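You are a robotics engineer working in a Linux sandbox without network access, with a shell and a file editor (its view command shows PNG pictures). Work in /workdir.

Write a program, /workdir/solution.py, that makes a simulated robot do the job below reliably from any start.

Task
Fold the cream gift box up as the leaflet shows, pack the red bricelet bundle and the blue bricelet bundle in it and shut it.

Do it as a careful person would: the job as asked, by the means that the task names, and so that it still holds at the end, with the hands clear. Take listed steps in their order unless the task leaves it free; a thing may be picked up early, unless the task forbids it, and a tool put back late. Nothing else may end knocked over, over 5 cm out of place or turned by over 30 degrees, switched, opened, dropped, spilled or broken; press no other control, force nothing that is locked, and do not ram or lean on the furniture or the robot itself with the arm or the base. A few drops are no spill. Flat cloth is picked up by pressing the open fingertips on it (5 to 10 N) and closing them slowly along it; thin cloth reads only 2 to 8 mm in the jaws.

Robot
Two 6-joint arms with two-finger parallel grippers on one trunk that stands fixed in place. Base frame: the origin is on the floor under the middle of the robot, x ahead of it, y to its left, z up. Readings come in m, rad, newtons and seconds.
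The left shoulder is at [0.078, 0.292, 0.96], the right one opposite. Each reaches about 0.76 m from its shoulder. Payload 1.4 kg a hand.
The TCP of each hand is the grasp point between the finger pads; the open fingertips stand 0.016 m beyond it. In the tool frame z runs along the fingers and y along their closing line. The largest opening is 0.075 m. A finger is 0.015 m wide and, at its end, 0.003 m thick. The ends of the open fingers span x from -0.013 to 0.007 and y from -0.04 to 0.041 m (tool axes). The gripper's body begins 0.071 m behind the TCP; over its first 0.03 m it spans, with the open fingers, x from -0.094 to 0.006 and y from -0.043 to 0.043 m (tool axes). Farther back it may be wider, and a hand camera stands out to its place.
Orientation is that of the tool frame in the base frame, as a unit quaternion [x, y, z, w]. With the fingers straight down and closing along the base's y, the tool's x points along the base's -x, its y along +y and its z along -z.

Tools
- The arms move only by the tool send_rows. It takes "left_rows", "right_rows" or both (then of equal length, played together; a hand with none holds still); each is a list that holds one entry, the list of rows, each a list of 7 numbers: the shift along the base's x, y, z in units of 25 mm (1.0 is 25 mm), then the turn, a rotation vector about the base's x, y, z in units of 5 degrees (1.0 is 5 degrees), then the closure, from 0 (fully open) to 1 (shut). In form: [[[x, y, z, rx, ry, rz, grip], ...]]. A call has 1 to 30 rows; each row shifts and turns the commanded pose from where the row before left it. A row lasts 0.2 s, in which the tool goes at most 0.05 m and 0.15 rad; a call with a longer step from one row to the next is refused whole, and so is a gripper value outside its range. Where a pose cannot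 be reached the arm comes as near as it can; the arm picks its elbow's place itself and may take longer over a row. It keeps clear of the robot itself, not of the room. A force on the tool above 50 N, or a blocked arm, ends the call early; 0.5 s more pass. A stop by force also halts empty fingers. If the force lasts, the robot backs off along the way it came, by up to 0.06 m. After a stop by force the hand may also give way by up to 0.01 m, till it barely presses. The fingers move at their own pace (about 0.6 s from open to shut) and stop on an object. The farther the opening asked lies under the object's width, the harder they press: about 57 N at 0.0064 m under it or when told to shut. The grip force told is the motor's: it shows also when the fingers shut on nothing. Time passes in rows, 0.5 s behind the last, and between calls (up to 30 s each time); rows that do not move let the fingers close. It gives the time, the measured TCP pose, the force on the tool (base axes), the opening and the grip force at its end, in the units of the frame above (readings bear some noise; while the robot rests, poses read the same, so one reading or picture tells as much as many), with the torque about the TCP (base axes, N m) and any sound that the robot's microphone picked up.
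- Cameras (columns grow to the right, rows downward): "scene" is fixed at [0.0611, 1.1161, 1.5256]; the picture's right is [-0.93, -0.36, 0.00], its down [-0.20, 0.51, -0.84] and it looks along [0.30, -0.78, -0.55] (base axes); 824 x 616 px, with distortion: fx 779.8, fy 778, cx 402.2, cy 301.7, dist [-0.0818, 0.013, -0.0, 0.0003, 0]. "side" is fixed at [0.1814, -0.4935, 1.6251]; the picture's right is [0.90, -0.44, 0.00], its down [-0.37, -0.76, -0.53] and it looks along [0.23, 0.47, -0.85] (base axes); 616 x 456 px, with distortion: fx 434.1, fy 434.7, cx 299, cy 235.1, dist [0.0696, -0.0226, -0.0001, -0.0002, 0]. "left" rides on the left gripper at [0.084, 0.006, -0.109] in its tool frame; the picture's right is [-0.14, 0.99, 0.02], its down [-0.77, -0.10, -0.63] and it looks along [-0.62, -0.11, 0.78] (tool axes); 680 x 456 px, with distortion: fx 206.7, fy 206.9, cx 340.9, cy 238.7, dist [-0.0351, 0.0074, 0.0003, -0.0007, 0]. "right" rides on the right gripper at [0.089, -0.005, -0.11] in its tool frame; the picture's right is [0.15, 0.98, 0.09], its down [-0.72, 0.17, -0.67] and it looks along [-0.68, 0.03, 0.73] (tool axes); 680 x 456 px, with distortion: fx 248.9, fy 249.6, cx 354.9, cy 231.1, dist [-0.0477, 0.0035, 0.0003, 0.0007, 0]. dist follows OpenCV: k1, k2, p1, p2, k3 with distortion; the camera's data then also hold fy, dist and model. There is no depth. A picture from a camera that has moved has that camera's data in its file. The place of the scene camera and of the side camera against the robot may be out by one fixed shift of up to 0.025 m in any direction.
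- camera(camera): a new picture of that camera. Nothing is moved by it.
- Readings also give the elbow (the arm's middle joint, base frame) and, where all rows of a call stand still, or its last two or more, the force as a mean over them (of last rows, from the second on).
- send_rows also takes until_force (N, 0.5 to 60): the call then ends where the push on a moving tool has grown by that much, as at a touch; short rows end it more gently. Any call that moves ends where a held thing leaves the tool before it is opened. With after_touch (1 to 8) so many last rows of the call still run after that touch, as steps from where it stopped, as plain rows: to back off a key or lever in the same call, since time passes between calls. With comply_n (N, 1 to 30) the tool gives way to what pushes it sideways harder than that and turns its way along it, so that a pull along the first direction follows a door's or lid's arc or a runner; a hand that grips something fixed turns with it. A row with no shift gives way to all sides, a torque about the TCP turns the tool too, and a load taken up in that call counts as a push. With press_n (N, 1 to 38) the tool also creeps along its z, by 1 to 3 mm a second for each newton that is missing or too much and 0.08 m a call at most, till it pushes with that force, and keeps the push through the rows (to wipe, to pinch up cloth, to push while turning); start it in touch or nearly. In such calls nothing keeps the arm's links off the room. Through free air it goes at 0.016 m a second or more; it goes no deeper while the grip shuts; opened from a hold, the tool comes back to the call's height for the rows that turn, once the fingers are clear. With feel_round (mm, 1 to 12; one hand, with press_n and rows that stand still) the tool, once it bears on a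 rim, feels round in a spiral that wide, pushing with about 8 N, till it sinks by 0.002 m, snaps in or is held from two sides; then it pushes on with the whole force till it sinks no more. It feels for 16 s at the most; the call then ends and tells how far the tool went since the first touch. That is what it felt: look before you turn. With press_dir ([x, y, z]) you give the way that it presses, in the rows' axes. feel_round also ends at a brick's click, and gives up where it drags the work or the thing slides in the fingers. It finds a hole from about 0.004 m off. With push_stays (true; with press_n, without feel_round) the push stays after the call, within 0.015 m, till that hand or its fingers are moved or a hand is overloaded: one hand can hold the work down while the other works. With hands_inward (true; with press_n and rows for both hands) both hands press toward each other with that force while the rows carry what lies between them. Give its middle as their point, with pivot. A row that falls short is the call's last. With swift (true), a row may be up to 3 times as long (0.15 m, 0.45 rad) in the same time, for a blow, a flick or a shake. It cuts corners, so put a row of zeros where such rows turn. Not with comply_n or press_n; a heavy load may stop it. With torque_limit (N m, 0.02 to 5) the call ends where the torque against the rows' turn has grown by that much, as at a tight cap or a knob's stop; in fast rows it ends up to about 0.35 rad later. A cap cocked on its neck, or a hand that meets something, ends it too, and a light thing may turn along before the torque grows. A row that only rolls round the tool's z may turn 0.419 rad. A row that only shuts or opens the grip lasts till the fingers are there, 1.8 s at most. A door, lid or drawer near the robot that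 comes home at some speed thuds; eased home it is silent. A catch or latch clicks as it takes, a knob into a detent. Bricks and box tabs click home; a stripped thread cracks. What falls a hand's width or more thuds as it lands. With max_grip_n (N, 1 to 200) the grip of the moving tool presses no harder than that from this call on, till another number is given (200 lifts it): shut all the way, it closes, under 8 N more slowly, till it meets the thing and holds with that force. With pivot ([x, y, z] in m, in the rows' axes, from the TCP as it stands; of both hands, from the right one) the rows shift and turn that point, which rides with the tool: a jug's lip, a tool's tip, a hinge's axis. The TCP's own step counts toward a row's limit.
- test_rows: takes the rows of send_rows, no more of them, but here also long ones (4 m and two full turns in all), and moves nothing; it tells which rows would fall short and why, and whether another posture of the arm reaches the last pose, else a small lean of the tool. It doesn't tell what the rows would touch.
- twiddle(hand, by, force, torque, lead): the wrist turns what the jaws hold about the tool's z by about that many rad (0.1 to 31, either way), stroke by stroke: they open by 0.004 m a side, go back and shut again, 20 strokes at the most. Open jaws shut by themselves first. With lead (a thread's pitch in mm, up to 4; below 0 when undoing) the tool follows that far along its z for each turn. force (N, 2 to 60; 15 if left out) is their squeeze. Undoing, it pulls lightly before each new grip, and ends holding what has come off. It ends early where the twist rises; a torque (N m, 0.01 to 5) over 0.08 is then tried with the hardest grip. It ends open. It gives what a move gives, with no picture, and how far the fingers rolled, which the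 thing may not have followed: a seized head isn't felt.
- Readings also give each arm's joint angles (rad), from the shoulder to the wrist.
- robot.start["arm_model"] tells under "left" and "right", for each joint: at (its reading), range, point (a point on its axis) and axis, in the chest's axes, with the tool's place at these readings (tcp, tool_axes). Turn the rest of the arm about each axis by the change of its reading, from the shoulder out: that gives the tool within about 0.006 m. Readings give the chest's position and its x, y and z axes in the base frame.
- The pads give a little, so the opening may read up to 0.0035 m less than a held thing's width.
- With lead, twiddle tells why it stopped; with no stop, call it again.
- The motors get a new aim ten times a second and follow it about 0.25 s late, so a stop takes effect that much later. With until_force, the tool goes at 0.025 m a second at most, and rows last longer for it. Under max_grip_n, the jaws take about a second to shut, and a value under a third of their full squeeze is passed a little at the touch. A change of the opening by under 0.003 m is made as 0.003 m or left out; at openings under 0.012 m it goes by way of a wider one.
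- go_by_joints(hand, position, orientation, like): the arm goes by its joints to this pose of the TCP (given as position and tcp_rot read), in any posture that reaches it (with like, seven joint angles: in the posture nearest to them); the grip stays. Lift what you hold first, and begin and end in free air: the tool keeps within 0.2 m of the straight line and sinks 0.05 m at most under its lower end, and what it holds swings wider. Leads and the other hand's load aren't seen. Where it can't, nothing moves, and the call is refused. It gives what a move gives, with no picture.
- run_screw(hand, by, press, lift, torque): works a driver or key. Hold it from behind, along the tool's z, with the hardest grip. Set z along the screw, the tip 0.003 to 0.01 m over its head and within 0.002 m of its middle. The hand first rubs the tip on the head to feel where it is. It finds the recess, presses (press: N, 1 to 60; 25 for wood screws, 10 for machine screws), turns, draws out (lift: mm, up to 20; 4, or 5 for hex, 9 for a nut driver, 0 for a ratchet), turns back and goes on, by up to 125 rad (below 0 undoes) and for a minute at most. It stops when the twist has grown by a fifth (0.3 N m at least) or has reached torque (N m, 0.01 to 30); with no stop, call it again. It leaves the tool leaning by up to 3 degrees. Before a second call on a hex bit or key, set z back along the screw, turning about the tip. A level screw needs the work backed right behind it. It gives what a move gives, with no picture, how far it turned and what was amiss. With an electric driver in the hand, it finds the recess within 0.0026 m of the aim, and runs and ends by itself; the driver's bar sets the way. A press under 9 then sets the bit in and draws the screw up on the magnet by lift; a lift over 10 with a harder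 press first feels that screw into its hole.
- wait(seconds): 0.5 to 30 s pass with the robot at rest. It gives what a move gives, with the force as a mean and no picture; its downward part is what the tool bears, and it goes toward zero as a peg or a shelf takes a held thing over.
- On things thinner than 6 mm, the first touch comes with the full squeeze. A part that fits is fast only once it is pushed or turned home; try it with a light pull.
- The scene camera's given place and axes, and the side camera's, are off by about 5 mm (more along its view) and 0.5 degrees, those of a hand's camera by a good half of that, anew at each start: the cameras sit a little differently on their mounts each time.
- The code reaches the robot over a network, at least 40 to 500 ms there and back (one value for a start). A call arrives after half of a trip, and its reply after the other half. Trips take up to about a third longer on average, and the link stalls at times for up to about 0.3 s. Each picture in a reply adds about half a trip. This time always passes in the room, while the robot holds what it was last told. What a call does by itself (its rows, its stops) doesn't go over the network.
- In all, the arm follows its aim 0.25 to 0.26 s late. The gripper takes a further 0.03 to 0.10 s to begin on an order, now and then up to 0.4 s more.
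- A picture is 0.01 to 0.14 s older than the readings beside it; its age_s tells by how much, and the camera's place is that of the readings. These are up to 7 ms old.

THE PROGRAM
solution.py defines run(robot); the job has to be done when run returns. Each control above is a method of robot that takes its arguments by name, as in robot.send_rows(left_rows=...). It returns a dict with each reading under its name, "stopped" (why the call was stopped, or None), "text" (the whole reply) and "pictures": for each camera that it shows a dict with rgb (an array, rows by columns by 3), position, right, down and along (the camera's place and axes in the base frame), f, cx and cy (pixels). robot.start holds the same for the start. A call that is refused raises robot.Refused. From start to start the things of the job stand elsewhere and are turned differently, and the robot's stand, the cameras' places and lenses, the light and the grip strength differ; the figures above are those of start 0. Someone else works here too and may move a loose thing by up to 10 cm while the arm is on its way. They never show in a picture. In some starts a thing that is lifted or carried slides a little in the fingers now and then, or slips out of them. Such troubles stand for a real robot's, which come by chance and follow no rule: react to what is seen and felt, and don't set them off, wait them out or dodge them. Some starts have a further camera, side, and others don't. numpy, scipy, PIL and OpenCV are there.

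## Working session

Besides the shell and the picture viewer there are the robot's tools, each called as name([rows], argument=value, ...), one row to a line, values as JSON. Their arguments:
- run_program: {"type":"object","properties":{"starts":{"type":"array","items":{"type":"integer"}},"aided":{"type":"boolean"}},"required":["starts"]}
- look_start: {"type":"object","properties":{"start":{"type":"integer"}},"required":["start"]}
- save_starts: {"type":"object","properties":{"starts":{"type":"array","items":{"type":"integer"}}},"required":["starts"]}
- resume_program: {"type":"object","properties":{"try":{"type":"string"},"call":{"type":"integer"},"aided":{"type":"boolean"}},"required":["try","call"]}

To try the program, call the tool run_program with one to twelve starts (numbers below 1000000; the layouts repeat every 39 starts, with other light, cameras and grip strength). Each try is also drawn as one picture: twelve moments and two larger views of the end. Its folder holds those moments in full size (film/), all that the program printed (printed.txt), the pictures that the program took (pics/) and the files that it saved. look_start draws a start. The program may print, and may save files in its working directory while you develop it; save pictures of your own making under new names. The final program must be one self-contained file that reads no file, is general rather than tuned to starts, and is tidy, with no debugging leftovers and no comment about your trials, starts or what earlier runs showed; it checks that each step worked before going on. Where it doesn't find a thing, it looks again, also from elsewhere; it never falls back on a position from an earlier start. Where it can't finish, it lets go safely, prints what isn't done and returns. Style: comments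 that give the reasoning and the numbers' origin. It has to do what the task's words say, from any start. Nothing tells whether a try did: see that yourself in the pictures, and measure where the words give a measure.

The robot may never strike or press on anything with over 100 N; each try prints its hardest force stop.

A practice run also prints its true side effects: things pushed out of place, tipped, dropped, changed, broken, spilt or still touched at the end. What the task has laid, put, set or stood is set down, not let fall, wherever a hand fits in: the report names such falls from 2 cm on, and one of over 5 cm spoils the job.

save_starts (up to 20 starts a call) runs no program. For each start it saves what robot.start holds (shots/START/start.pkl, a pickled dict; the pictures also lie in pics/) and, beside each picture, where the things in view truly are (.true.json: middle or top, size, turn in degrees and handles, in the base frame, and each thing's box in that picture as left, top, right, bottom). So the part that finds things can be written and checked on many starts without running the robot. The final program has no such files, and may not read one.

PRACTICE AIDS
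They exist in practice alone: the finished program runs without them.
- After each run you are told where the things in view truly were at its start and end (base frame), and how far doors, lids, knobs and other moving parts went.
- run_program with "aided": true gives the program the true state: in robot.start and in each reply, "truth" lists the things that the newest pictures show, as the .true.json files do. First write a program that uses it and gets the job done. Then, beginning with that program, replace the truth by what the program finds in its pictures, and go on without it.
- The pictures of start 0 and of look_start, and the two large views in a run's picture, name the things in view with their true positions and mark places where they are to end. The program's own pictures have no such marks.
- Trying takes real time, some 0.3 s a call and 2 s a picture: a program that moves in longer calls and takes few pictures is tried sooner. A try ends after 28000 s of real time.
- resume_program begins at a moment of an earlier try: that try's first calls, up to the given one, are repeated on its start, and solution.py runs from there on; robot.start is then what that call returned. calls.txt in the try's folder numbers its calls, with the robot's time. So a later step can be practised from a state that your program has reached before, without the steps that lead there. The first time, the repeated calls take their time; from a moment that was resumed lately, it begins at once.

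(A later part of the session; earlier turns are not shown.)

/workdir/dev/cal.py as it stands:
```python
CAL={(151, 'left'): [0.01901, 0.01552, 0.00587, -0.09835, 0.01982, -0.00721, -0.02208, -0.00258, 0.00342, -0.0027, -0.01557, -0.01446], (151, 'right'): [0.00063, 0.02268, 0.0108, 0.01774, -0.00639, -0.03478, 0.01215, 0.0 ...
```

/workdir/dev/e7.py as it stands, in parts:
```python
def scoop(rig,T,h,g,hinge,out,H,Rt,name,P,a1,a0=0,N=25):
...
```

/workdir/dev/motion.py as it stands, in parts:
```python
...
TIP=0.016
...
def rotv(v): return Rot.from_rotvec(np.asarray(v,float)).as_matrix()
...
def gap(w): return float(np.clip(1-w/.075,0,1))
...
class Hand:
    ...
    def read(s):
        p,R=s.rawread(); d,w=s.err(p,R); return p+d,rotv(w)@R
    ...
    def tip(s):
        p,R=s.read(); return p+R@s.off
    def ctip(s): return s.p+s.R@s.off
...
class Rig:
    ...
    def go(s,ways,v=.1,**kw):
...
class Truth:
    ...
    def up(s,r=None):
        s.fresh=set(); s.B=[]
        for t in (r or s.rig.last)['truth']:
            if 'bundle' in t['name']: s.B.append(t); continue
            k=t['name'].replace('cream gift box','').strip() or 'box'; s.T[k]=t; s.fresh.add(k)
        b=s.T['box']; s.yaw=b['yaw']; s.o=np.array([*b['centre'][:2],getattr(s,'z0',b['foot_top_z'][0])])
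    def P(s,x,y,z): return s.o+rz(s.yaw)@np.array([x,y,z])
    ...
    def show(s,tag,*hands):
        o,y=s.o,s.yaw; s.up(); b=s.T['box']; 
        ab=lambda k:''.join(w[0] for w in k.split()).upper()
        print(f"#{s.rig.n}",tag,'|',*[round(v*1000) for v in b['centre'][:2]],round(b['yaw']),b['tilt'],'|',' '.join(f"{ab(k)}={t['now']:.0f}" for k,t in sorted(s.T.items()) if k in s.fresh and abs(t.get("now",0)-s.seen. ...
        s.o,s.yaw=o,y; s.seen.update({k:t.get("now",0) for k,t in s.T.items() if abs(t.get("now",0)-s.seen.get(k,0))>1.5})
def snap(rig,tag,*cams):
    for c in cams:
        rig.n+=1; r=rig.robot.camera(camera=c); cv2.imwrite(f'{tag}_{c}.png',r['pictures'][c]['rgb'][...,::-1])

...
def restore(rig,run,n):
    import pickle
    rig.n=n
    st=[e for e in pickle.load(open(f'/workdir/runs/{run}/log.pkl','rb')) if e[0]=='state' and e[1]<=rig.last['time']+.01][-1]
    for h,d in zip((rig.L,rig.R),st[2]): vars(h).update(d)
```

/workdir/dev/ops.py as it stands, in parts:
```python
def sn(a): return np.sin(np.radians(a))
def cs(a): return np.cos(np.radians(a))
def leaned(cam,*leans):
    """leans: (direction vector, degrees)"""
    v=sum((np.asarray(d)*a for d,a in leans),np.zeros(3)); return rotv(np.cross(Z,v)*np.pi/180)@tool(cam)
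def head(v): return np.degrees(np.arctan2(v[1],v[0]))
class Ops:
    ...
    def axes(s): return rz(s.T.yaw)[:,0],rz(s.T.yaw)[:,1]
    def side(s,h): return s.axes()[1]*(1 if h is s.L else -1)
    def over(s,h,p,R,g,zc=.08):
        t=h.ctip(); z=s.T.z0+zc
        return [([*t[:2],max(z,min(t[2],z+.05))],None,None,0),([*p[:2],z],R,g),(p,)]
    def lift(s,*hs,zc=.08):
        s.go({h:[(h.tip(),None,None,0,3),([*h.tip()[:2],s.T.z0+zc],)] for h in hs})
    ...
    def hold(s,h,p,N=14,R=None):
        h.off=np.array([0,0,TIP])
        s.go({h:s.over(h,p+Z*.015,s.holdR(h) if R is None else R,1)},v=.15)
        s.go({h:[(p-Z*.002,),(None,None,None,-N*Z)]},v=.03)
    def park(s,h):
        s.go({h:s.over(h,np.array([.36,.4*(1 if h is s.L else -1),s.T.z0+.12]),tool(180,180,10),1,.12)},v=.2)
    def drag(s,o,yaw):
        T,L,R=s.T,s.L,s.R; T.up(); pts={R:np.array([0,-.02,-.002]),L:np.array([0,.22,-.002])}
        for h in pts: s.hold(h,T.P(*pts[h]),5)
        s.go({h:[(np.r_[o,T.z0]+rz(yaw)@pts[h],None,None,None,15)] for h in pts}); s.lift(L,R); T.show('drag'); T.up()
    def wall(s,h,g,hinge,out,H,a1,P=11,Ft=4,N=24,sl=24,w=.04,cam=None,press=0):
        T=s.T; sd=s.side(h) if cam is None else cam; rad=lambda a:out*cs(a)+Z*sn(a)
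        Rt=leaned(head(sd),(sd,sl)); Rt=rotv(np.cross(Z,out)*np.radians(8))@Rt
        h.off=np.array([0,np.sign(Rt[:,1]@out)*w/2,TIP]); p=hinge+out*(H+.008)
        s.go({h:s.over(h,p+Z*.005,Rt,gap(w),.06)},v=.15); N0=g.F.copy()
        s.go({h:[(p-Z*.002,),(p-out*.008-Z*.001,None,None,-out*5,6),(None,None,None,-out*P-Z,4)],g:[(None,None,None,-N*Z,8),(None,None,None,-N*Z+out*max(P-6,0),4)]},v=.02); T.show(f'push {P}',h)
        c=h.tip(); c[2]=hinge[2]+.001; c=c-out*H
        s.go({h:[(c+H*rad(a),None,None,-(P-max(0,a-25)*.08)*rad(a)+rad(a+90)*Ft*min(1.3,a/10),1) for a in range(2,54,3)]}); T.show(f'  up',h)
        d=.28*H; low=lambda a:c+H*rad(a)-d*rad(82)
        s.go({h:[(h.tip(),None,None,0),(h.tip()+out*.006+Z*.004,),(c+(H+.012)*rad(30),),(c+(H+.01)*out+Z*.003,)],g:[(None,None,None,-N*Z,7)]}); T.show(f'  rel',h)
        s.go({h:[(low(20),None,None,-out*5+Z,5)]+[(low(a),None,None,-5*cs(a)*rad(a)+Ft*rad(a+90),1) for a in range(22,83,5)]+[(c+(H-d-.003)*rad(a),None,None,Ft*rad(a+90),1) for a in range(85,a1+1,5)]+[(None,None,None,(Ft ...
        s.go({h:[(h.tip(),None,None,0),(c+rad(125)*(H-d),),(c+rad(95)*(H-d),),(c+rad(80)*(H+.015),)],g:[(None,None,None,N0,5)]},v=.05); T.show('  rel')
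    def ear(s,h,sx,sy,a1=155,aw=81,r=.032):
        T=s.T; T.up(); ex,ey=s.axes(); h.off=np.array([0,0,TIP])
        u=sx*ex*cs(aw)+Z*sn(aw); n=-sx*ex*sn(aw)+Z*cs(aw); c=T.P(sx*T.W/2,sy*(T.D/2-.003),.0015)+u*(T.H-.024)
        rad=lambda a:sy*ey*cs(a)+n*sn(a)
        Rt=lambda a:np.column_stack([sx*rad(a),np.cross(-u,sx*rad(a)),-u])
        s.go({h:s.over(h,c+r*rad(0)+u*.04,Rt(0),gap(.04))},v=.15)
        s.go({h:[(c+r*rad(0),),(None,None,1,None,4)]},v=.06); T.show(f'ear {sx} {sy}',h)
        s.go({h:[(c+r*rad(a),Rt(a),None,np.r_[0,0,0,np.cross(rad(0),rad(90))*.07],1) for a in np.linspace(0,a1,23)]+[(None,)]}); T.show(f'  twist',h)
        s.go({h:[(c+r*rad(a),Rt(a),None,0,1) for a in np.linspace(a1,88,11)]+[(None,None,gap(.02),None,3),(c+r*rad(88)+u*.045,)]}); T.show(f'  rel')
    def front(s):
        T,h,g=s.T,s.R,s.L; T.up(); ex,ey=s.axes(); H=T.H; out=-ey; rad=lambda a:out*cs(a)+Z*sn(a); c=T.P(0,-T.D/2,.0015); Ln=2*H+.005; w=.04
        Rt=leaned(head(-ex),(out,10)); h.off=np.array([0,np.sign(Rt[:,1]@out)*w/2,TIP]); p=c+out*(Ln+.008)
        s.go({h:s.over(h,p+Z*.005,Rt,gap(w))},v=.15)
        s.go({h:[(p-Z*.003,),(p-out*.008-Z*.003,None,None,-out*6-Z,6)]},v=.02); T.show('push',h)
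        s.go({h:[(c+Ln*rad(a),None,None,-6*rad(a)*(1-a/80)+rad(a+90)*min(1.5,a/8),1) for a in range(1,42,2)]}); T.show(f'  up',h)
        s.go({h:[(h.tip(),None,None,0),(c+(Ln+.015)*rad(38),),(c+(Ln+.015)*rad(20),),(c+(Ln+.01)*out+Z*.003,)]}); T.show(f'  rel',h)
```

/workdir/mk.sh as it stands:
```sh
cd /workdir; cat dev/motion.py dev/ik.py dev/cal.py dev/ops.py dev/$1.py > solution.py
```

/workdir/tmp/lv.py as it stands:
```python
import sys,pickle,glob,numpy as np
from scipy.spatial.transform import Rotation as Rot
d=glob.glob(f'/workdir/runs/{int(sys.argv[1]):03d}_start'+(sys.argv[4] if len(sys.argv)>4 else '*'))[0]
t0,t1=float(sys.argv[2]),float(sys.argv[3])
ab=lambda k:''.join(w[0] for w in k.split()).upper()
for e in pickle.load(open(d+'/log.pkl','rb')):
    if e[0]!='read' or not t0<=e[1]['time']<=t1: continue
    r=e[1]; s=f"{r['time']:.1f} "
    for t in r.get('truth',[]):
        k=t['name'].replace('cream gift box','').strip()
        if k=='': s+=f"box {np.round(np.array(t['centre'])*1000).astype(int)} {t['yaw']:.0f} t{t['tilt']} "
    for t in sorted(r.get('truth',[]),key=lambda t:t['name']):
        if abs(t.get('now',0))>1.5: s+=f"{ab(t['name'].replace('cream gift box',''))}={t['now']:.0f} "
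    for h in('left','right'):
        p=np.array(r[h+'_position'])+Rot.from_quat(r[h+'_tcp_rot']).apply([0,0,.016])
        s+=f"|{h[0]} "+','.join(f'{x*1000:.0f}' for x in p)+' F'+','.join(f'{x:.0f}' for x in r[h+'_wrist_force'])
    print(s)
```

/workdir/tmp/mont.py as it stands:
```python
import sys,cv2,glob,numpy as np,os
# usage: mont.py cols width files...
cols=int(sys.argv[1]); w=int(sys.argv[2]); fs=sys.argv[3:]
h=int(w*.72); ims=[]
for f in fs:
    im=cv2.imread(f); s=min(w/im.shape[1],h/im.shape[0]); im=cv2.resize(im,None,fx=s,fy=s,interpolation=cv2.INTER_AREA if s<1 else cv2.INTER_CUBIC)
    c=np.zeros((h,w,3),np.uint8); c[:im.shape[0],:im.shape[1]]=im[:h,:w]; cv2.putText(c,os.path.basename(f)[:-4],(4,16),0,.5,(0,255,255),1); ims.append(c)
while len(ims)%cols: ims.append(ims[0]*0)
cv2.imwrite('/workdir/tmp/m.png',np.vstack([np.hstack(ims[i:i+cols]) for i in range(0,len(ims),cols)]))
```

```bash
cd /workdir
python3 - <<'E'
s=open('dev/ops.py').read()
a=s.index("    def wall("); b=s.index("    def ear(")
s=s[:a]+'''    def scoop(s,h,g,hinge,out,H,sd,sl,a1=52,P=13,Ft=4,N=26,w=.04):
        T=s.T; rad=lambda a:out*cs(a)+Z*sn(a)
        Rt=leaned(head(sd),(sd,sl)); Rt=rotv(np.cross(Z,out)*np.radians(8))@Rt
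        h.off=np.array([0,np.sign(Rt[:,1]@out)*w/2,TIP]); p=hinge+out*(H+.008)
        s.go({h:s.over(h,p+Z*.005,Rt,gap(w),.07)},v=.15); N0=g.F.copy()
        s.go({h:[(p,None,None,-Z*4,4),(p-out*.008,None,None,-out*7-Z*4,6),(None,None,None,-out*P-Z*3,4)],g:[(None,None,None,-N*Z,8),(None,None,None,-N*Z+out*max(P-7,0),4)]},v=.02); T.show(f'push {P}',h)
        c=h.tip(); c=c-out*H
        s.go({h:[(c+H*rad(a),None,None,-(P-max(0,a-25)*.08)*rad(a)+rad(a+90)*Ft*min(1.,a/15),1) for a in range(2,a1+2,3)]}); T.show(f'  up {np.linalg.norm(h.tip()-c)/H:.2f}',h)
        d=.3*H; low=lambda a:c+H*rad(a)-d*rad(82)
        s.go({h:[(h.tip(),None,None,0),(h.tip()+out*.006+Z*.004,),(c+(H+.012)*rad(30),),(c+(H+.01)*out+Z*.003,)],g:[(None,None,None,-N*Z,7)]}); T.show(f'  rel',h)
        s.go({h:[(low(20),None,None,-out*5+Z,5)]+[(low(a),None,None,-5*cs(a)*rad(a)+Ft*rad(a+90),1) for a in range(22,83,5)]}); T.show(f'  82',h)
        return c,d
    def wall(s,h,g,hinge,out,H,a1,sd=None,sl=24,Ft=4,press=0):
        T=s.T; N0=g.F.copy(); rad=lambda a:out*cs(a)+Z*sn(a); c,d=s.scoop(h,g,hinge,out,H,s.side(h) if sd is None else sd,sl)
        s.go({h:[(c+(H-d-.003)*rad(a),None,None,Ft*rad(a+90),1) for a in range(85,a1+1,5)]+[(None,None,None,(Ft+press)*rad(a1+90))]}); T.show(f'  sweep {a1}',h)
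        s.go({h:[(h.tip(),None,None,0),(c+rad(125)*(H-d),),(c+rad(95)*(H-d),),(c+rad(80)*(H+.015),)],g:[(None,None,None,N0,5)]},v=.05); T.show('  rel')
    def centre(s,h,y=0): h.off=np.array([0,y,TIP])
'''+s[b:s.index("    def front(")]+'''    def front(s):
        T,h,g=s.T,s.R,s.L; T.up(); ex,ey=s.axes(); H=T.H; out=-ey; rad=lambda a:out*cs(a)+Z*sn(a); c=T.P(0,-T.D/2,.0015)
        c2,d=s.scoop(h,g,T.P(0,-T.D/2-H-.002,0),out,H+.003,-ex,8,a1=64,Ft=3.5)
        t=h.tip(); s.centre(h); s.go({h:[(t,None,1,0,6),(None,),(None,)]}); T.show('pinch',h)
        Rt=lambda b:rotv(np.cross(Z,out)*np.radians(90-b))@leaned(head(-ex),(-ex,8)); r=H+.003-d; e=t-(c+H*out+r*rad(82))
        for a0 in(0,30,60):
            s.go({h:[(c+H*rad(a)+r*rad(82+a*.2)+e*(1-a/90),Rt(82+a*.2),None,3*rad(a+90),1) for a in range(a0+5,a0+31,5)]}); T.show('raise',h)
'''
open('dev/ops.py','w').write(s)
E
cat > dev/e11.py <<'E'
def main(robot):
    s=o=Ops(robot); L,R,T=o.L,o.R,o.T; W,D,H=T.W,T.D,T.H; restore(o.rig,'033_start9',52); ex,ey=o.axes()
    o.lift(L); o.hold(L,T.P(0,0.05,0),14,leaned(90,(ey,25))); o.front(); snap(o.rig,'a','left','right','scene')
E
sh mk.sh e11
```

```text
(no output)
```

resume_program(try="033_start9", call=52, aided=true)

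```text
start 9: the program ran to its end; ended at 213 s after 15 calls; force stops 0; side effects: gift box is still touched; gift box inner is still touched; picture: runs/036_start9/film.png
truly, at the start (base frame, m): cream gift box middle [0.405, -0.016, 0.738], turned 6.0 degrees; bricelet bundle middle [0.553, -0.382, 0.749], turned -113.0 degrees; cream gift box inside top [0.405, -0.015, 0.739], turned 6.0 degrees; bricelet bundle middle [0.401, 0.48, 0.749], turned -152.0 degrees; cream gift box lid middle [0.384, 0.196, 0.738], turned to 0.0 degrees (shut 90.0, open 0.0); cream gift box left lid wing middle [0.293, 0.191, 0.738], turned to 0.0 degrees (shut 90.0, open 0.0); cream gift box back wall middle [0.394, 0.093, 0.738], turned to -0.0 degrees (shut 90.0, open 0.0); cream gift box left back ear middle [0.294, 0.082, 0.738], turned to 0.0 degrees (shut 90.0, open 0.0); cream gift box lid flap middle [0.375, 0.296, 0.738], turned to 0.0 degrees (shut 90.0, open 0.0); cream gift box right lid wing middle [0.475, 0.209, 0.738], turned to 0.0 degrees (shut 90.0, open 0.0); cream gift box right back ear middle [0.495, 0.102, 0.738], turned to 0.0 degrees (shut 90.0, open 0.0); cream gift box left side middle [0.304, -0.026, 0.738], turned to -0.0 degrees (shut 90.0, open 0.0); cream gift box right side middle [0.506, -0.007, 0.738], turned to -0.0 degrees (shut 90.0, open 0.0); cream gift box front wall middle [0.416, -0.125, 0.738], turned to -0.0 degrees (shut 90.0, open 0.0); cream gift box left front ear middle [0.315, -0.134, 0.738], turned to -0.0 degrees (shut 90.0, open 0.0); cream gift box inner wall middle [0.421, -0.182, 0.738], turned to -0.0 degrees (shut 90.0, open 0.0)
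truly, at the end (base frame, m): cream gift box middle [0.399, -0.092, 0.744], turned 4.0 degrees; bricelet bundle middle [0.553, -0.382, 0.749], turned -113.0 degrees; cream gift box inside top [0.398, -0.09, 0.746], turned 4.0 degrees; bricelet bundle middle [0.401, 0.48, 0.749], turned -152.0 degrees; cream gift box inner wall middle [0.403, -0.171, 0.834], turned to 9.2 degrees (shut 90.0, open 0.0); cream gift box wall top middle [0.404, -0.176, 0.806], turned to 1.9 degrees (shut 90.0, open 0.0); cream gift box back wall middle [0.392, 0.017, 0.738], turned to 4.6 degrees (shut 90.0, open 0.0); cream gift box left back ear middle [0.336, -0.008, 0.77], turned to 80.3 degrees (shut 90.0, open 0.0); cream gift box front wall middle [0.404, -0.175, 0.777], turned to 85.1 degrees (shut 90.0, open 0.0); cream gift box right back ear middle [0.452, 0.002, 0.771], turned to 73.9 degrees (shut 90.0, open 0.0); cream gift box left front ear middle [0.346, -0.174, 0.783], turned to 87.8 degrees (shut 90.0, open 0.0); cream gift box right front ear middle [0.462, -0.167, 0.784], turned to 87.6 degrees (shut 90.0, open 0.0); cream gift box left side middle [0.315, -0.095, 0.769], turned to 72.2 degrees (shut 90.0, open 0.0); cream gift box right side middle [0.483, -0.085, 0.768], turned to 69.6 degrees (shut 90.0, open 0.0); cream gift box lid middle [0.385, 0.121, 0.738], turned to -0.0 degrees (shut 90.0, open 0.0); cream gift box left lid wing middle [0.294, 0.119, 0.738], turned to 0.0 degrees (shut 90.0, open 0.0)
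truly, parts that move: cream gift box lid turns from 90 (shut) to 0 (open) degrees: 0 at the start, -0.1 to 0.1 on the way, -0 at the end; cream gift box left lid wing turns from 90 (shut) to 0 (open) degrees: 0 at the start, 0 to 0 on the way, 0 at the end; cream gift box back wall turns from 90 (shut) to 0 (open) degrees: -0 at the start, -0 to 4.7 on the way, 4.6 at the end; cream gift box left back ear turns from 90 (shut) to 0 (open) degrees: 0 at the start, 0 to 80.3 on the way, 80.3 at the end; cream gift box lid flap turns from 90 (shut) to 0 (open) degrees: 0 at the start, 0 to 0 on the way, 0 at the end; cream gift box right lid wing turns from 90 (shut) to 0 (open) degrees: 0 at the start, 0 to 0 on the way, 0 at the end; cream gift box right back ear turns from 90 (shut) to 0 (open) degrees: 0 at the start, 0 to 73.9 on the way, 73.9 at the end; cream gift box left side turns from 90 (shut) to 0 (open) degrees: -0 at the start, -0 to 73.4 on the way, 72.2 at the end
#57 push 13 | 396 -91 3 0 | LBE=80 LFE=80 LS=73 RBE=74 RFE=77 RS=70 | r -8,-183,-3 F-1,-11,4 w41/5
#58   up 0.79 | 396 -91 3 0 | FW=4 IW=80 WT=17 | r -8,-131,40 F1,-4,-2 w40/1
#59   rel | 396 -91 3 0 | FW=-0 IW=31 WT=2 | r -9,-193,2 F1,1,4 w40/0
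#60   82 | 397 -91 3 0 | FW=23 IW=54 WT=10 | r -8,-134,35 F3,-4,-3 w40/2
#61 pinch | 397 -91 3 0 | IW=52 | r -8,-138,36 F4,1,-1 w2/59
#62 raise | 397 -91 3 1 | FW=50 IW=31 WT=5 | r -6,-119,60 F4,0,-7 w2/58
#63 raise | 397 -91 3 5 | BW=5 FW=65 IW=21 WT=3 | r -5,-100,81 F-7,-4,-4 w2/59
#64 raise | 398 -92 4 5 | FW=85 IW=9 LFE=88 RFE=88 | r -6,-77,84 F-5,-5,-4 w2/59
```

```bash
cd /workdir && cat >> dev/ops.py <<'E'
    def roll(s):
        T,h,g=s.T,s.R,s.L; T.up(); ex,ey=s.axes(); H=T.H; out=-ey; rad=lambda a:out*cs(a)+Z*sn(a); c=T.P(0,-T.D/2,.0015+H)
        Rt=leaned(head(-ex),(-ex,8),(out,5)); sg=np.sign(Rt[:,1]@out); r=.036
        h.off=np.array([0,0,TIP]); t=h.tip(); s.centre(h,sg*.02)
        s.go({h:[(c+r*rad(100),Rt,gap(.04),2*ey,5)]}); T.show('open',h)
        for a0 in(100,140): s.go({h:[(c+r*rad(a),None,None,4*rad(a+90),1) for a in range(a0+5,a0+41,5)]}); T.show('roll',h)
        snap(s.rig,'b','left','right')
        s.centre(h,-sg*.0275); Rt=leaned(head(-ex),(-ex,8))
        s.go({h:[(c+r*rad(180),Rt,gap(.055),-3*Z,10)]}); T.show('shift',h)
        s.centre(h); r=.028
        def at(f): y=.0068+r*cs(f)+.0015; y0=-.002-.012*max(0,1-f/40); return (c+ey*(y+y0)/2-Z*r*sn(f),None,gap(y-y0),-Z*4*cs(f),1)
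        for a0 in(0,30,60): s.go({h:[at(f) for f in range(a0+6,a0+31,6)]}); T.show('tuck',h)
        s.go({h:[(None,None,1,0,2),(None,),(None,),(None,)]}); T.show('pinch',h)
        s.go({h:[(None,None,gap(.04),0,4),(h.ctip()+Z*.06,)]}); T.show('rel',h)
E
cat > dev/e11.py <<'E'
def main(robot):
    s=o=Ops(robot); L,R,T=o.L,o.R,o.T; W,D,H=T.W,T.D,T.H; restore(o.rig,'036_start9',64); ex,ey=o.axes(); T.z0=.7365
    o.roll(); snap(o.rig,'a','left','right','scene')
E
sh mk.sh e11
```

```text
(no output)
```

resume_program(try="036_start9", call=64, aided=true)

```text
start 9: the program ran to its end; ended at 231 s after 14 calls; force stops 0; side effects: gift box is still touched; picture: runs/037_start9/film.png
truly, at the start (base frame, m): cream gift box middle [0.405, -0.016, 0.738], turned 6.0 degrees; bricelet bundle middle [0.553, -0.382, 0.749], turned -113.0 degrees; cream gift box inside top [0.405, -0.015, 0.739], turned 6.0 degrees; bricelet bundle middle [0.401, 0.48, 0.749], turned -152.0 degrees; cream gift box lid middle [0.384, 0.196, 0.738], turned to 0.0 degrees (shut 90.0, open 0.0); cream gift box left lid wing middle [0.293, 0.191, 0.738], turned to 0.0 degrees (shut 90.0, open 0.0); cream gift box back wall middle [0.394, 0.093, 0.738], turned to -0.0 degrees (shut 90.0, open 0.0); cream gift box left back ear middle [0.294, 0.082, 0.738], turned to 0.0 degrees (shut 90.0, open 0.0); cream gift box lid flap middle [0.375, 0.296, 0.738], turned to 0.0 degrees (shut 90.0, open 0.0); cream gift box right lid wing middle [0.475, 0.209, 0.738], turned to 0.0 degrees (shut 90.0, open 0.0); cream gift box right back ear middle [0.495, 0.102, 0.738], turned to 0.0 degrees (shut 90.0, open 0.0); cream gift box left side middle [0.304, -0.026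, 0.738], turned to -0.0 degrees (shut 90.0, open 0.0); cream gift box right side middle [0.506, -0.007, 0.738], turned to -0.0 degrees (shut 90.0, open 0.0); cream gift box front wall middle [0.416, -0.125, 0.738], turned to -0.0 degrees (shut 90.0, open 0.0); cream gift box left front ear middle [0.315, -0.134, 0.738], turned to -0.0 degrees (shut 90.0, open 0.0); cream gift box inner wall middle [0.421, -0.182, 0.738], turned to -0.0 degrees (shut 90.0, open 0.0)
truly, at the end (base frame, m): cream gift box middle [0.399, -0.092, 0.738], turned 4.0 degrees; bricelet bundle middle [0.553, -0.382, 0.749], turned -113.0 degrees; cream gift box inside top [0.399, -0.09, 0.739], turned 4.0 degrees; bricelet bundle middle [0.401, 0.48, 0.749], turned -152.0 degrees; cream gift box back wall middle [0.392, 0.017, 0.738], turned to 0.3 degrees (shut 90.0, open 0.0); cream gift box inner wall middle [0.406, -0.21, 0.792], turned to 80.2 degrees (shut 90.0, open 0.0); cream gift box left back ear middle [0.336, -0.011, 0.771], turned to 80.2 degrees (shut 90.0, open 0.0); cream gift box right back ear middle [0.451, 0.0, 0.771], turned to 73.8 degrees (shut 90.0, open 0.0); cream gift box wall top middle [0.407, -0.221, 0.769], turned to 6.0 degrees (shut 90.0, open 0.0); cream gift box left front ear middle [0.346, -0.181, 0.77], turned to 80.6 degrees (shut 90.0, open 0.0); cream gift box front wall middle [0.405, -0.197, 0.752], turned to 34.2 degrees (shut 90.0, open 0.0); cream gift box right front ear middle [0.462, -0.175, 0.77], turned to 77.4 degrees (shut 90.0, open 0.0); cream gift box left side middle [0.315, -0.097, 0.762], turned to 71.7 degrees (shut 90.0, open 0.0); cream gift box right side middle [0.482, -0.087, 0.762], turned to 71.5 degrees (shut 90.0,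 open 0.0); cream gift box lid middle [0.385, 0.121, 0.738], turned to -0.4 degrees (shut 90.0, open 0.0); cream gift box left lid wing middle [0.294, 0.119, 0.738], turned to 0.0 degrees (shut 90.0, open 0.0)
truly, parts that move: cream gift box lid turns from 90 (shut) to 0 (open) degrees: 0 at the start, -0.4 to 0.1 on the way, -0.4 at the end; cream gift box left lid wing turns from 90 (shut) to 0 (open) degrees: 0 at the start, 0 to 0 on the way, 0 at the end; cream gift box back wall turns from 90 (shut) to 0 (open) degrees: -0 at the start, -0 to 4.7 on the way, 0.3 at the end; cream gift box left back ear turns from 90 (shut) to 0 (open) degrees: 0 at the start, 0 to 80.3 on the way, 80.2 at the end; cream gift box lid flap turns from 90 (shut) to 0 (open) degrees: 0 at the start, 0 to 0 on the way, 0 at the end; cream gift box right lid wing turns from 90 (shut) to 0 (open) degrees: 0 at the start, 0 to 0 on the way, 0 at the end; cream gift box right back ear turns from 90 (shut) to 0 (open) degrees: 0 at the start, 0 to 73.9 on the way, 73.8 at the end; cream gift box left side turns from 90 (shut) to 0 (open) degrees: -0 at the start, -0 to 73.4 on the way, 71.7 at the end
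#65 open | 399 -92 4 0 | FW=72 IW=47 LBE=80 LFE=83 LS=72 RBE=74 RFE=82 RS=70 WT=8 | r -1,-73,90 F5,3,0 w40/0
#66 roll | 399 -92 4 0 | FW=80 IW=61 LFE=86 RFE=86 WT=12 | r -2,-47,76 F-2,-2,3 w40/1
#67 roll | 399 -92 4 0 | IW=67 | r -2,-46,70 F1,0,16 w40/0
#70 shift | 399 -92 4 0 | FW=35 IW=76 LFE=81 RFE=77 RS=71 | r -1,-57,58 F1,0,4 w55/0
#71 tuck | 399 -92 4 0 | FW=27 IW=116 LFE=86 RFE=86 WT=15 | r -2,-82,37 F1,-1,5 w38/0
#72 tuck | 399 -92 4 0 | FW=32 IW=133 LFE=94 RFE=94 | r -2,-84,30 F1,0,6 w24/0
#73 tuck | 399 -92 4 0 | IW=139 | r -2,-88,27 F0,-1,3 w11/0
#74 pinch | 399 -92 4 0 | WT=13 | r -2,-88,27 F1,0,3 w0/45
#75 rel | 399 -92 4 0 | FW=34 IW=80 LFE=81 RFE=77 WT=6 | r 1,-85,87 F1,1,-3 w40/0
```

```bash
cd /workdir && python3 tmp/mont.py 2 680 runs/037_start9/b_left.png runs/037_start9/b_right.png runs/037_start9/a_left.png runs/037_start9/a_right.png
```

```text
(no output)
```

View /workdir/tmp/m.png

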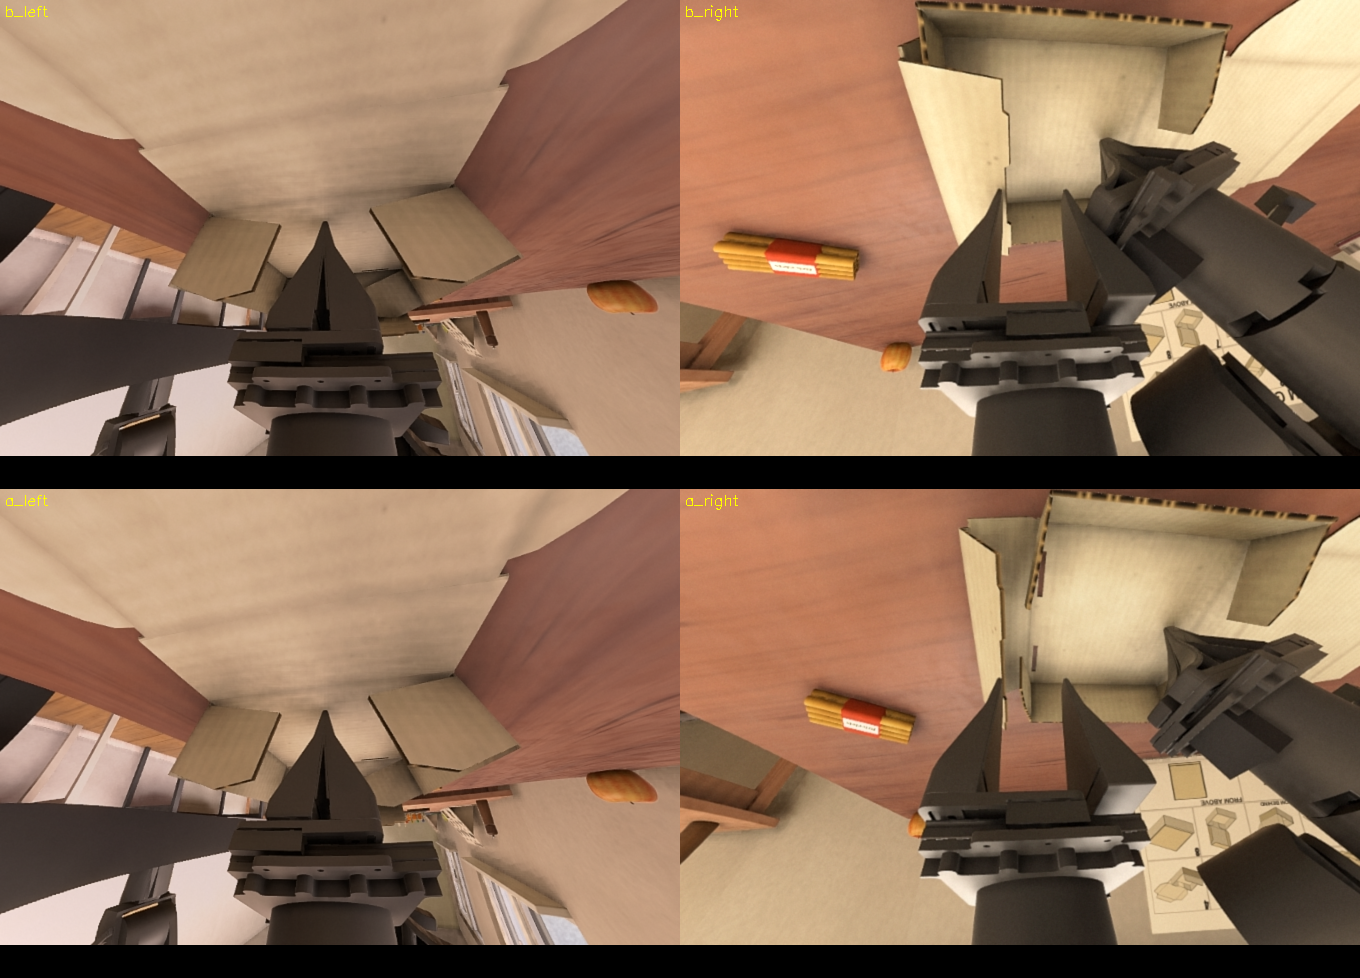

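```bash
cd /workdir && python3 - <<'E'
s=open('dev/ops.py').read()
s=s[:s.index("    def roll(")]+'''    def roll(s):
        T,h,g=s.T,s.R,s.L; T.up(); ex,ey=s.axes(); H=T.H; out=-ey; rad=lambda a:out*cs(a)+Z*sn(a); c=T.P(-.008,-T.D/2,.0015)
        Rt=lambda l:rotv(np.cross(Z,out)*np.radians(l))@leaned(head(-ex),(-ex,8))
        def jaws(p,l,w,F=None): return (p+rad(180-l)*w/2,Rt(l),gap(w),F,1)
        s.centre(h); r=H-.012
        j=jaws(c+(H+.01)*rad(10),48,.07); s.go({h:s.over(h,j[0],j[1],j[2],.11)},v=.15); T.show('at',h)
        s.go({h:[jaws(c+r*rad(a),48,.07,min(6,a/12)*rad(a+90)) for a in range(12,91,6)]}); T.show('up',h)
        s.go({h:[jaws(c+r*Z,l,w,6*ey) for l,w in zip(np.linspace(48,30,5),np.linspace(.07,.044,5))]}); T.show('over',h)
        s.go({h:[jaws(c+r*Z,l,w,5*ey-3*Z) for l,w in zip(np.linspace(30,0,8),np.linspace(.044,.036,8))]}); T.show('over',h); snap(s.rig,'b','right')
        for z,w in((H-.02,.03),(H-.026,.02),(H-.028,.013)):
            s.go({h:[jaws(c+z*Z-.0015*ey,0,w,3*ey-4*Z)[:4]+(4,)]}); T.show('tuck',h)
        s.go({h:[(c+(H-.028)*Z+.0034*ey,None,1,-4*Z,2),(None,),(None,),(None,)]}); T.show('pinch',h)
        s.go({h:[(None,None,gap(.04),0,4),(h.ctip()+Z*.06,)]}); T.show('rel',h)
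'''
open('dev/ops.py','w').write(s)
E
cat > dev/e11.py <<'E'
def main(robot):
    s=o=Ops(robot); L,R,T=o.L,o.R,o.T; W,D,H=T.W,T.D,T.H; restore(o.rig,'037_start9',75); ex,ey=o.axes()
    o.lift(L); o.hold(L,T.P(0,0.045,0),18,leaned(head(ey),(ey,35)))
    o.roll(); snap(o.rig,'a','right')
E
sh mk.sh e11
```

```text
(no output)
```

resume_program(try="037_start9", call=75, aided=true)

```text
start 9: the program ran to its end; ended at 257 s after 14 calls; force stops 0; side effects: gift box is still touched; picture: runs/038_start9/film.png
truly, at the start (base frame, m): cream gift box middle [0.405, -0.016, 0.738], turned 6.0 degrees; bricelet bundle middle [0.553, -0.382, 0.749], turned -113.0 degrees; cream gift box inside top [0.405, -0.015, 0.739], turned 6.0 degrees; bricelet bundle middle [0.401, 0.48, 0.749], turned -152.0 degrees; cream gift box lid middle [0.384, 0.196, 0.738], turned to 0.0 degrees (shut 90.0, open 0.0); cream gift box left lid wing middle [0.293, 0.191, 0.738], turned to 0.0 degrees (shut 90.0, open 0.0); cream gift box back wall middle [0.394, 0.093, 0.738], turned to -0.0 degrees (shut 90.0, open 0.0); cream gift box left back ear middle [0.294, 0.082, 0.738], turned to 0.0 degrees (shut 90.0, open 0.0); cream gift box lid flap middle [0.375, 0.296, 0.738], turned to 0.0 degrees (shut 90.0, open 0.0); cream gift box right lid wing middle [0.475, 0.209, 0.738], turned to 0.0 degrees (shut 90.0, open 0.0); cream gift box right back ear middle [0.495, 0.102, 0.738], turned to 0.0 degrees (shut 90.0, open 0.0); cream gift box left side middle [0.304, -0.026, 0.738], turned to -0.0 degrees (shut 90.0, open 0.0); cream gift box right side middle [0.506, -0.007, 0.738], turned to -0.0 degrees (shut 90.0, open 0.0); cream gift box front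 wall middle [0.416, -0.125, 0.738], turned to -0.0 degrees (shut 90.0, open 0.0); cream gift box left front ear middle [0.315, -0.134, 0.738], turned to -0.0 degrees (shut 90.0, open 0.0); cream gift box inner wall middle [0.421, -0.182, 0.738], turned to -0.0 degrees (shut 90.0, open 0.0)
truly, at the end (base frame, m): cream gift box middle [0.399, -0.092, 0.738], turned 3.0 degrees; bricelet bundle middle [0.553, -0.382, 0.749], turned -113.0 degrees; cream gift box inside top [0.399, -0.091, 0.739], turned 3.0 degrees; bricelet bundle middle [0.401, 0.48, 0.749], turned -152.0 degrees; cream gift box inner wall middle [0.405, -0.188, 0.801], turned to 80.5 degrees (shut 90.0, open 0.0); cream gift box back wall middle [0.392, 0.017, 0.738], turned to 0.1 degrees (shut 90.0, open 0.0); cream gift box left back ear middle [0.337, -0.011, 0.771], turned to 80.2 degrees (shut 90.0, open 0.0); cream gift box wall top middle [0.406, -0.206, 0.783], turned to 6.0 degrees (shut 90.0, open 0.0); cream gift box right back ear middle [0.451, -0.001, 0.77], turned to 73.8 degrees (shut 90.0, open 0.0); cream gift box front wall middle [0.405, -0.191, 0.759], turned to 55.9 degrees (shut 90.0, open 0.0); cream gift box left front ear middle [0.346, -0.181, 0.771], turned to 80.6 degrees (shut 90.0, open 0.0); cream gift box right front ear middle [0.462, -0.175, 0.77], turned to 77.4 degrees (shut 90.0, open 0.0); cream gift box left side middle [0.315, -0.098, 0.762], turned to 71.2 degrees (shut 90.0, open 0.0); cream gift box right side middle [0.483, -0.087, 0.762], turned to 72.1 degrees (shut 90.0, open 0.0); cream gift box lid middle [0.386, 0.121, 0.738], turned to -0.2 degrees (shut 90.0, open 0.0); cream gift box left lid wing middle [0.295, 0.119, 0.738], turned to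 0.0 degrees (shut 90.0, open 0.0)
truly, parts that move: cream gift box lid turns from 90 (shut) to 0 (open) degrees: 0 at the start, -0.4 to 0 on the way, -0.2 at the end; cream gift box left lid wing turns from 90 (shut) to 0 (open) degrees: 0 at the start, 0 to 0 on the way, 0 at the end; cream gift box back wall turns from 90 (shut) to 0 (open) degrees: -0 at the start, -0 to 4.6 on the way, 0.1 at the end; cream gift box left back ear turns from 90 (shut) to 0 (open) degrees: 0 at the start, 0 to 80.3 on the way, 80.2 at the end; cream gift box lid flap turns from 90 (shut) to 0 (open) degrees: 0 at the start, 0 to 0 on the way, 0 at the end; cream gift box right lid wing turns from 90 (shut) to 0 (open) degrees: 0 at the start, 0 to 0 on the way, 0 at the end; cream gift box right back ear turns from 90 (shut) to 0 (open) degrees: 0 at the start, 0 to 73.9 on the way, 73.8 at the end; cream gift box left side turns from 90 (shut) to 0 (open) degrees: -0 at the start, -0 to 73.5 on the way, 71.2 at the end
#79 at | 399 -92 4 0 | FW=33 IW=82 LBE=80 LFE=81 LS=72 RBE=74 RFE=77 RS=72 WT=6 | r -9,-122,38 F-1,1,2 w70/0
#80 up | 399 -92 4 0 | FW=94 IW=68 LFE=105 RFE=106 WT=4 | r -9,-56,69 F0,-4,-1 w70/1
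#81 over | 399 -92 4 0 | FW=97 LFE=118 RFE=117 RS=70 | r -8,-57,59 F2,-5,0 w44/1
#82 over | 399 -92 4 0 | IW=64 WT=8 | r -7,-55,60 F-7,-7,13 w37/0
#84 tuck | 399 -92 4 0 | IW=66 RFE=119 RS=72 | r -7,-54,56 F1,-1,18 w30/0
#85 tuck | 399 -92 3 0 | IW=68 LFE=119 | r -5,-54,55 F-2,0,23 w20/5
#86 tuck | 399 -92 3 0 |  | r -5,-57,55 F-1,0,24 w14/2
#87 pinch | 399 -92 3 0 | LS=74 RFE=121 | r -4,-64,54 F0,3,24 w0/45
#88 rel | 399 -92 3 0 | FW=56 IW=80 LFE=81 LS=71 RFE=77 WT=6 | r -3,-83,86 F0,0,-1 w40/0
```

```bash
cd /workdir && python3 -c "
import cv2
a=cv2.imread('runs/038_start9/b_right.png')[0:330,140:580]; b=cv2.imread('runs/038_start9/a_right.png')[0:330,140:580]
import numpy as np
cv2.imwrite('tmp/m.png',cv2.resize(np.hstack([a,b]),None,fx=1.5,fy=1.5,interpolation=cv2.INTER_CUBIC))"
```

```text
(no output)
```

View /workdir/tmp/m.png

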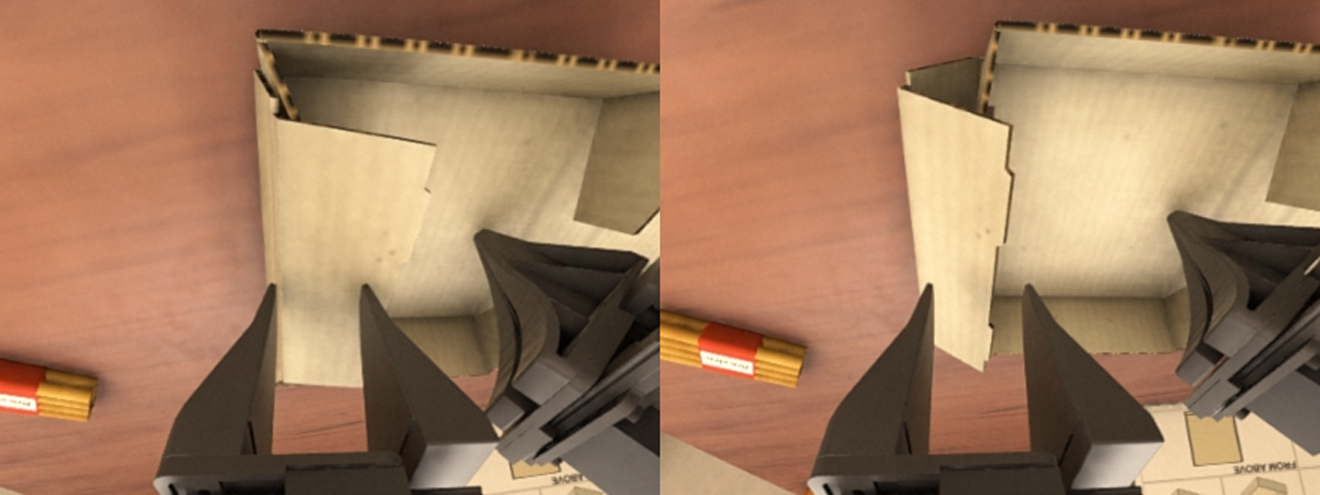

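```bash
cd /workdir
cat > dev/e11.py <<'E'
def main(robot):
    s=o=Ops(robot); L,R,T=o.L,o.R,o.T; W,D,H=T.W,T.D,T.H; restore(o.rig,'029_start9',26); ex,ey=o.axes()
    h=R; out=ex; rad=lambda a:out*cs(a)+Z*sn(a); c=T.P(W/2,-.01,.0015); r=.036
    for a,F in((155,8),(165,14),(175,22),(178,32)):
        s.go({h:[(c+r*rad(110),None,None,0),(c+r*rad(135),None,None,3*rad(225),4),(c+r*rad(a),None,None,F*rad(a+90),8),(None,),(None,)]}); T.show(f'press {F}',h)
        s.go({h:[(h.tip(),None,None,0,8),(c+r*rad(125),),(c+r*rad(95),),(c+r*rad(55),)]},v=.05); T.show('  rel')
E
sh mk.sh e11
```

```text
(no output)
```

resume_program(try="029_start9", call=26, aided=true)

```text
start 9: the program ran to its end; ended at 114 s after 8 calls; force stops 0; side effects: gift box is still touched; picture: runs/039_start9/film.png
truly, at the start (base frame, m): cream gift box middle [0.405, -0.016, 0.738], turned 6.0 degrees; bricelet bundle middle [0.553, -0.382, 0.749], turned -113.0 degrees; cream gift box inside top [0.405, -0.015, 0.739], turned 6.0 degrees; bricelet bundle middle [0.401, 0.48, 0.749], turned -152.0 degrees; cream gift box lid middle [0.384, 0.196, 0.738], turned to 0.0 degrees (shut 90.0, open 0.0); cream gift box left lid wing middle [0.293, 0.191, 0.738], turned to 0.0 degrees (shut 90.0, open 0.0); cream gift box back wall middle [0.394, 0.093, 0.738], turned to -0.0 degrees (shut 90.0, open 0.0); cream gift box left back ear middle [0.294, 0.082, 0.738], turned to 0.0 degrees (shut 90.0, open 0.0); cream gift box lid flap middle [0.375, 0.296, 0.738], turned to 0.0 degrees (shut 90.0, open 0.0); cream gift box right lid wing middle [0.475, 0.209, 0.738], turned to 0.0 degrees (shut 90.0, open 0.0); cream gift box right back ear middle [0.495, 0.102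, 0.738], turned to 0.0 degrees (shut 90.0, open 0.0); cream gift box left side middle [0.304, -0.026, 0.738], turned to -0.0 degrees (shut 90.0, open 0.0); cream gift box right side middle [0.506, -0.007, 0.738], turned to -0.0 degrees (shut 90.0, open 0.0); cream gift box front wall middle [0.416, -0.125, 0.738], turned to -0.0 degrees (shut 90.0, open 0.0); cream gift box left front ear middle [0.315, -0.134, 0.738], turned to -0.0 degrees (shut 90.0, open 0.0); cream gift box inner wall middle [0.421, -0.182, 0.738], turned to -0.0 degrees (shut 90.0, open 0.0)
truly, at the end (base frame, m): cream gift box middle [0.402, -0.093, 0.738], turned 1.0 degrees; bricelet bundle middle [0.553, -0.382, 0.749], turned -113.0 degrees; cream gift box inside top [0.402, -0.091, 0.739], turned 1.0 degrees; bricelet bundle middle [0.401, 0.48, 0.749], turned -152.0 degrees; cream gift box right side middle [0.476, -0.092, 0.763], turned to 93.8 degrees (shut 90.0, open 0.0); cream gift box left side middle [0.319, -0.094, 0.762], turned to 74.0 degrees (shut 90.0, open 0.0); cream gift box left back ear middle [0.317, 0.015, 0.762], turned to -0.9 degrees (shut 90.0, open 0.0); cream gift box back wall middle [0.4, 0.017, 0.738], turned to 0.0 degrees (shut 90.0, open 0.0); cream gift box right front ear middle [0.496, -0.192, 0.764], turned to -41.3 degrees (shut 90.0, open 0.0); cream gift box right back ear middle [0.493, 0.011, 0.764], turned to -41.3 degrees (shut 90.0, open 0.0); cream gift box front wall middle [0.404, -0.202, 0.738], turned to 0.0 degrees (shut 90.0, open 0.0); cream gift box left front ear middle [0.32, -0.202, 0.762], turned to -0.9 degrees (shut 90.0, open 0.0); cream gift box wall top middle [0.404, -0.231, 0.738], turned to -0.0 degrees (shut 90.0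, open 0.0); cream gift box inner wall middle [0.405, -0.26, 0.738], turned to -0.0 degrees (shut 90.0, open 0.0); cream gift box lid middle [0.399, 0.121, 0.738], turned to -0.0 degrees (shut 90.0, open 0.0); cream gift box left lid wing middle [0.307, 0.123, 0.738], turned to 0.0 degrees (shut 90.0, open 0.0)
truly, parts that move: cream gift box lid turns from 90 (shut) to 0 (open) degrees: 0 at the start, 0 to 0 on the way, -0 at the end; cream gift box left lid wing turns from 90 (shut) to 0 (open) degrees: 0 at the start, 0 to 0 on the way, 0 at the end; cream gift box back wall turns from 90 (shut) to 0 (open) degrees: -0 at the start, -0 to -0 on the way, 0 at the end; cream gift box left back ear turns from 90 (shut) to 0 (open) degrees: 0 at the start, -0.9 to 0 on the way, -0.9 at the end; cream gift box lid flap turns from 90 (shut) to 0 (open) degrees: 0 at the start, 0 to 0 on the way, 0 at the end; cream gift box right lid wing turns from 90 (shut) to 0 (open) degrees: 0 at the start, 0 to 0 on the way, 0 at the end; cream gift box right back ear turns from 90 (shut) to 0 (open) degrees: 0 at the start, -78.9 to 0 on the way, -41.3 at the end; cream gift box left side turns from 90 (shut) to 0 (open) degrees: -0 at the start, -0 to 74 on the way, 74 at the end
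#27 press 8 | 402 -92 1 0 | LS=74 RBE=-9 RFE=-9 RS=139 | r 45,-10,21 F7,-1,8 w40/1
#28   rel | 402 -92 1 0 | RBE=-1 RFE=-1 RS=80 |
#29 press 14 | 402 -92 1 0 | RBE=-19 RFE=-19 RS=144 | r 44,-12,15 F5,-2,15 w40/1
#30   rel | 402 -92 1 0 | RBE=-7 RFE=-7 RS=83 |
#31 press 22 | 402 -93 1 0 | RBE=-41 RFE=-41 RS=151 | r 40,-13,8 F4,0,26 w40/0
#32   rel | 402 -93 1 0 | RBE=-35 RFE=-35 RS=90 |
#33 press 32 | 402 -93 1 0 | RBE=-79 RFE=-79 RS=162 | r 33,-14,-2 F6,0,32 w40/0
#34   rel | 402 -93 1 0 | RBE=-41 RFE=-41 RS=94 |
```

```bash
cd /workdir
python3 - <<'E'
s=open('dev/ops.py').read()
s=s.replace("+[(None,None,None,(Ft+press)*rad(a1+90))]})","+[(c+(H-d-.003)*rad(a1+18),None,None,(Ft+press)*rad(a1+108)),(None,),(None,)]})")
s=s.replace("s.go({h:[(h.tip(),None,None,0),(c+rad(125)*(H-d),),(c+rad(95)*(H-d),),(c+rad(80)*(H+.015),)]","s.go({h:[(h.tip(),None,None,0),(c+rad(125)*(H-d),),(c+rad(95)*(H-d),),(c+rad(75)*(H-d),),(c+rad(80)*(H+.015),)]")
s=s.replace("""        t=h.tip(); s.centre(h); s.go({h:[(t,None,1,0,6)""","""        r=H-d; s.go({h:[(c2+r*rad(a),None,gap(.04),4*rad(a+90),1) for a in range(85,156,5)]}); T.show('sweep',h)
        s.go({h:[(c2+r*rad(a),None,None,0,1) for a in range(150,84,-8)]}); T.show('back',h)
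        t=h.tip(); s.centre(h); s.go({h:[(t,None,1,0,6)""")
s=s.replace("c2,d=s.scoop(h,g,T.P(0,","c2,d=s.scoop(h,g,T.P(-.008,")
a=s.index("        Rt=lambda b:rotv"); b=s.index("    def roll(")
s=s[:a]+'''        R0=h.R
        s.go({h:[(t+H*(rad(a)-rad(0)),rotv(np.cross(out,Z)*np.radians(a*.35))@R0,None,3*rad(a+90),1) for a in range(5,76,5)]}); T.show('raise',h)
        s.go({h:[(t+H*(rad(35)-rad(0)),None,None,0),(None,None,gap(.03),None,4),(t+H*(rad(35)-rad(0))+Z*.03,)]}); T.show('rel',h)
'''+s[b:]
s=s.replace("min(6,a/12)*rad(a+90)) for a in range(12,91,6)]","min(3,a/25)*rad(a+90)) for a in range(12,85,6)]").replace("jaws(c+r*Z,l,w,6*ey)","jaws(c+r*rad(84),l,w,3*ey)").replace("jaws(c+r*Z,l,w,5*ey-3*Z)","jaws(c+r*rad(84),l,w,3*ey-3*Z)").replace("c+z*Z-.0015*ey,0,w,3*ey","c+z*Z-.003*ey,0,w,2*ey")
open('dev/ops.py','w').write(s)
E
cat > dev/e9.py <<'E'
def main(robot):
    o=Ops(robot); L,R,T=o.L,o.R,o.T; W,D,H=T.W,T.D,T.H
    o.drag([.372,-.085],0); ex,ey=o.axes(); o.park(R)
    o.hold(L,T.P(.045,.02,0)); o.wall(R,L,T.P(-W/2,0,0),-ex,H,145,press=13)
    o.lift(L); o.park(R); T.up(); o.hold(L,T.P(-.04,0.025,0)); o.wall(R,L,T.P(W/2,-.01,0),ex,H,145,press=13)
    o.lift(L,R); o.hold(L,T.P(0,.2,0),10,leaned(180,(ey,22)))
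    o.ear(R,1,-1); o.ear(R,-1,-1); o.ear(R,-1,1); o.lift(L); o.hold(R,T.P(0,-.12,0),10,leaned(180,(-ey,22)))
    o.ear(L,1,1); o.lift(R); o.hold(L,T.P(0,0.045,0),18,leaned(head(ey),(ey,35))); o.front(); o.roll(); snap(o.rig,'a','right')
E
sh mk.sh e9
```

```text
(no output)
```

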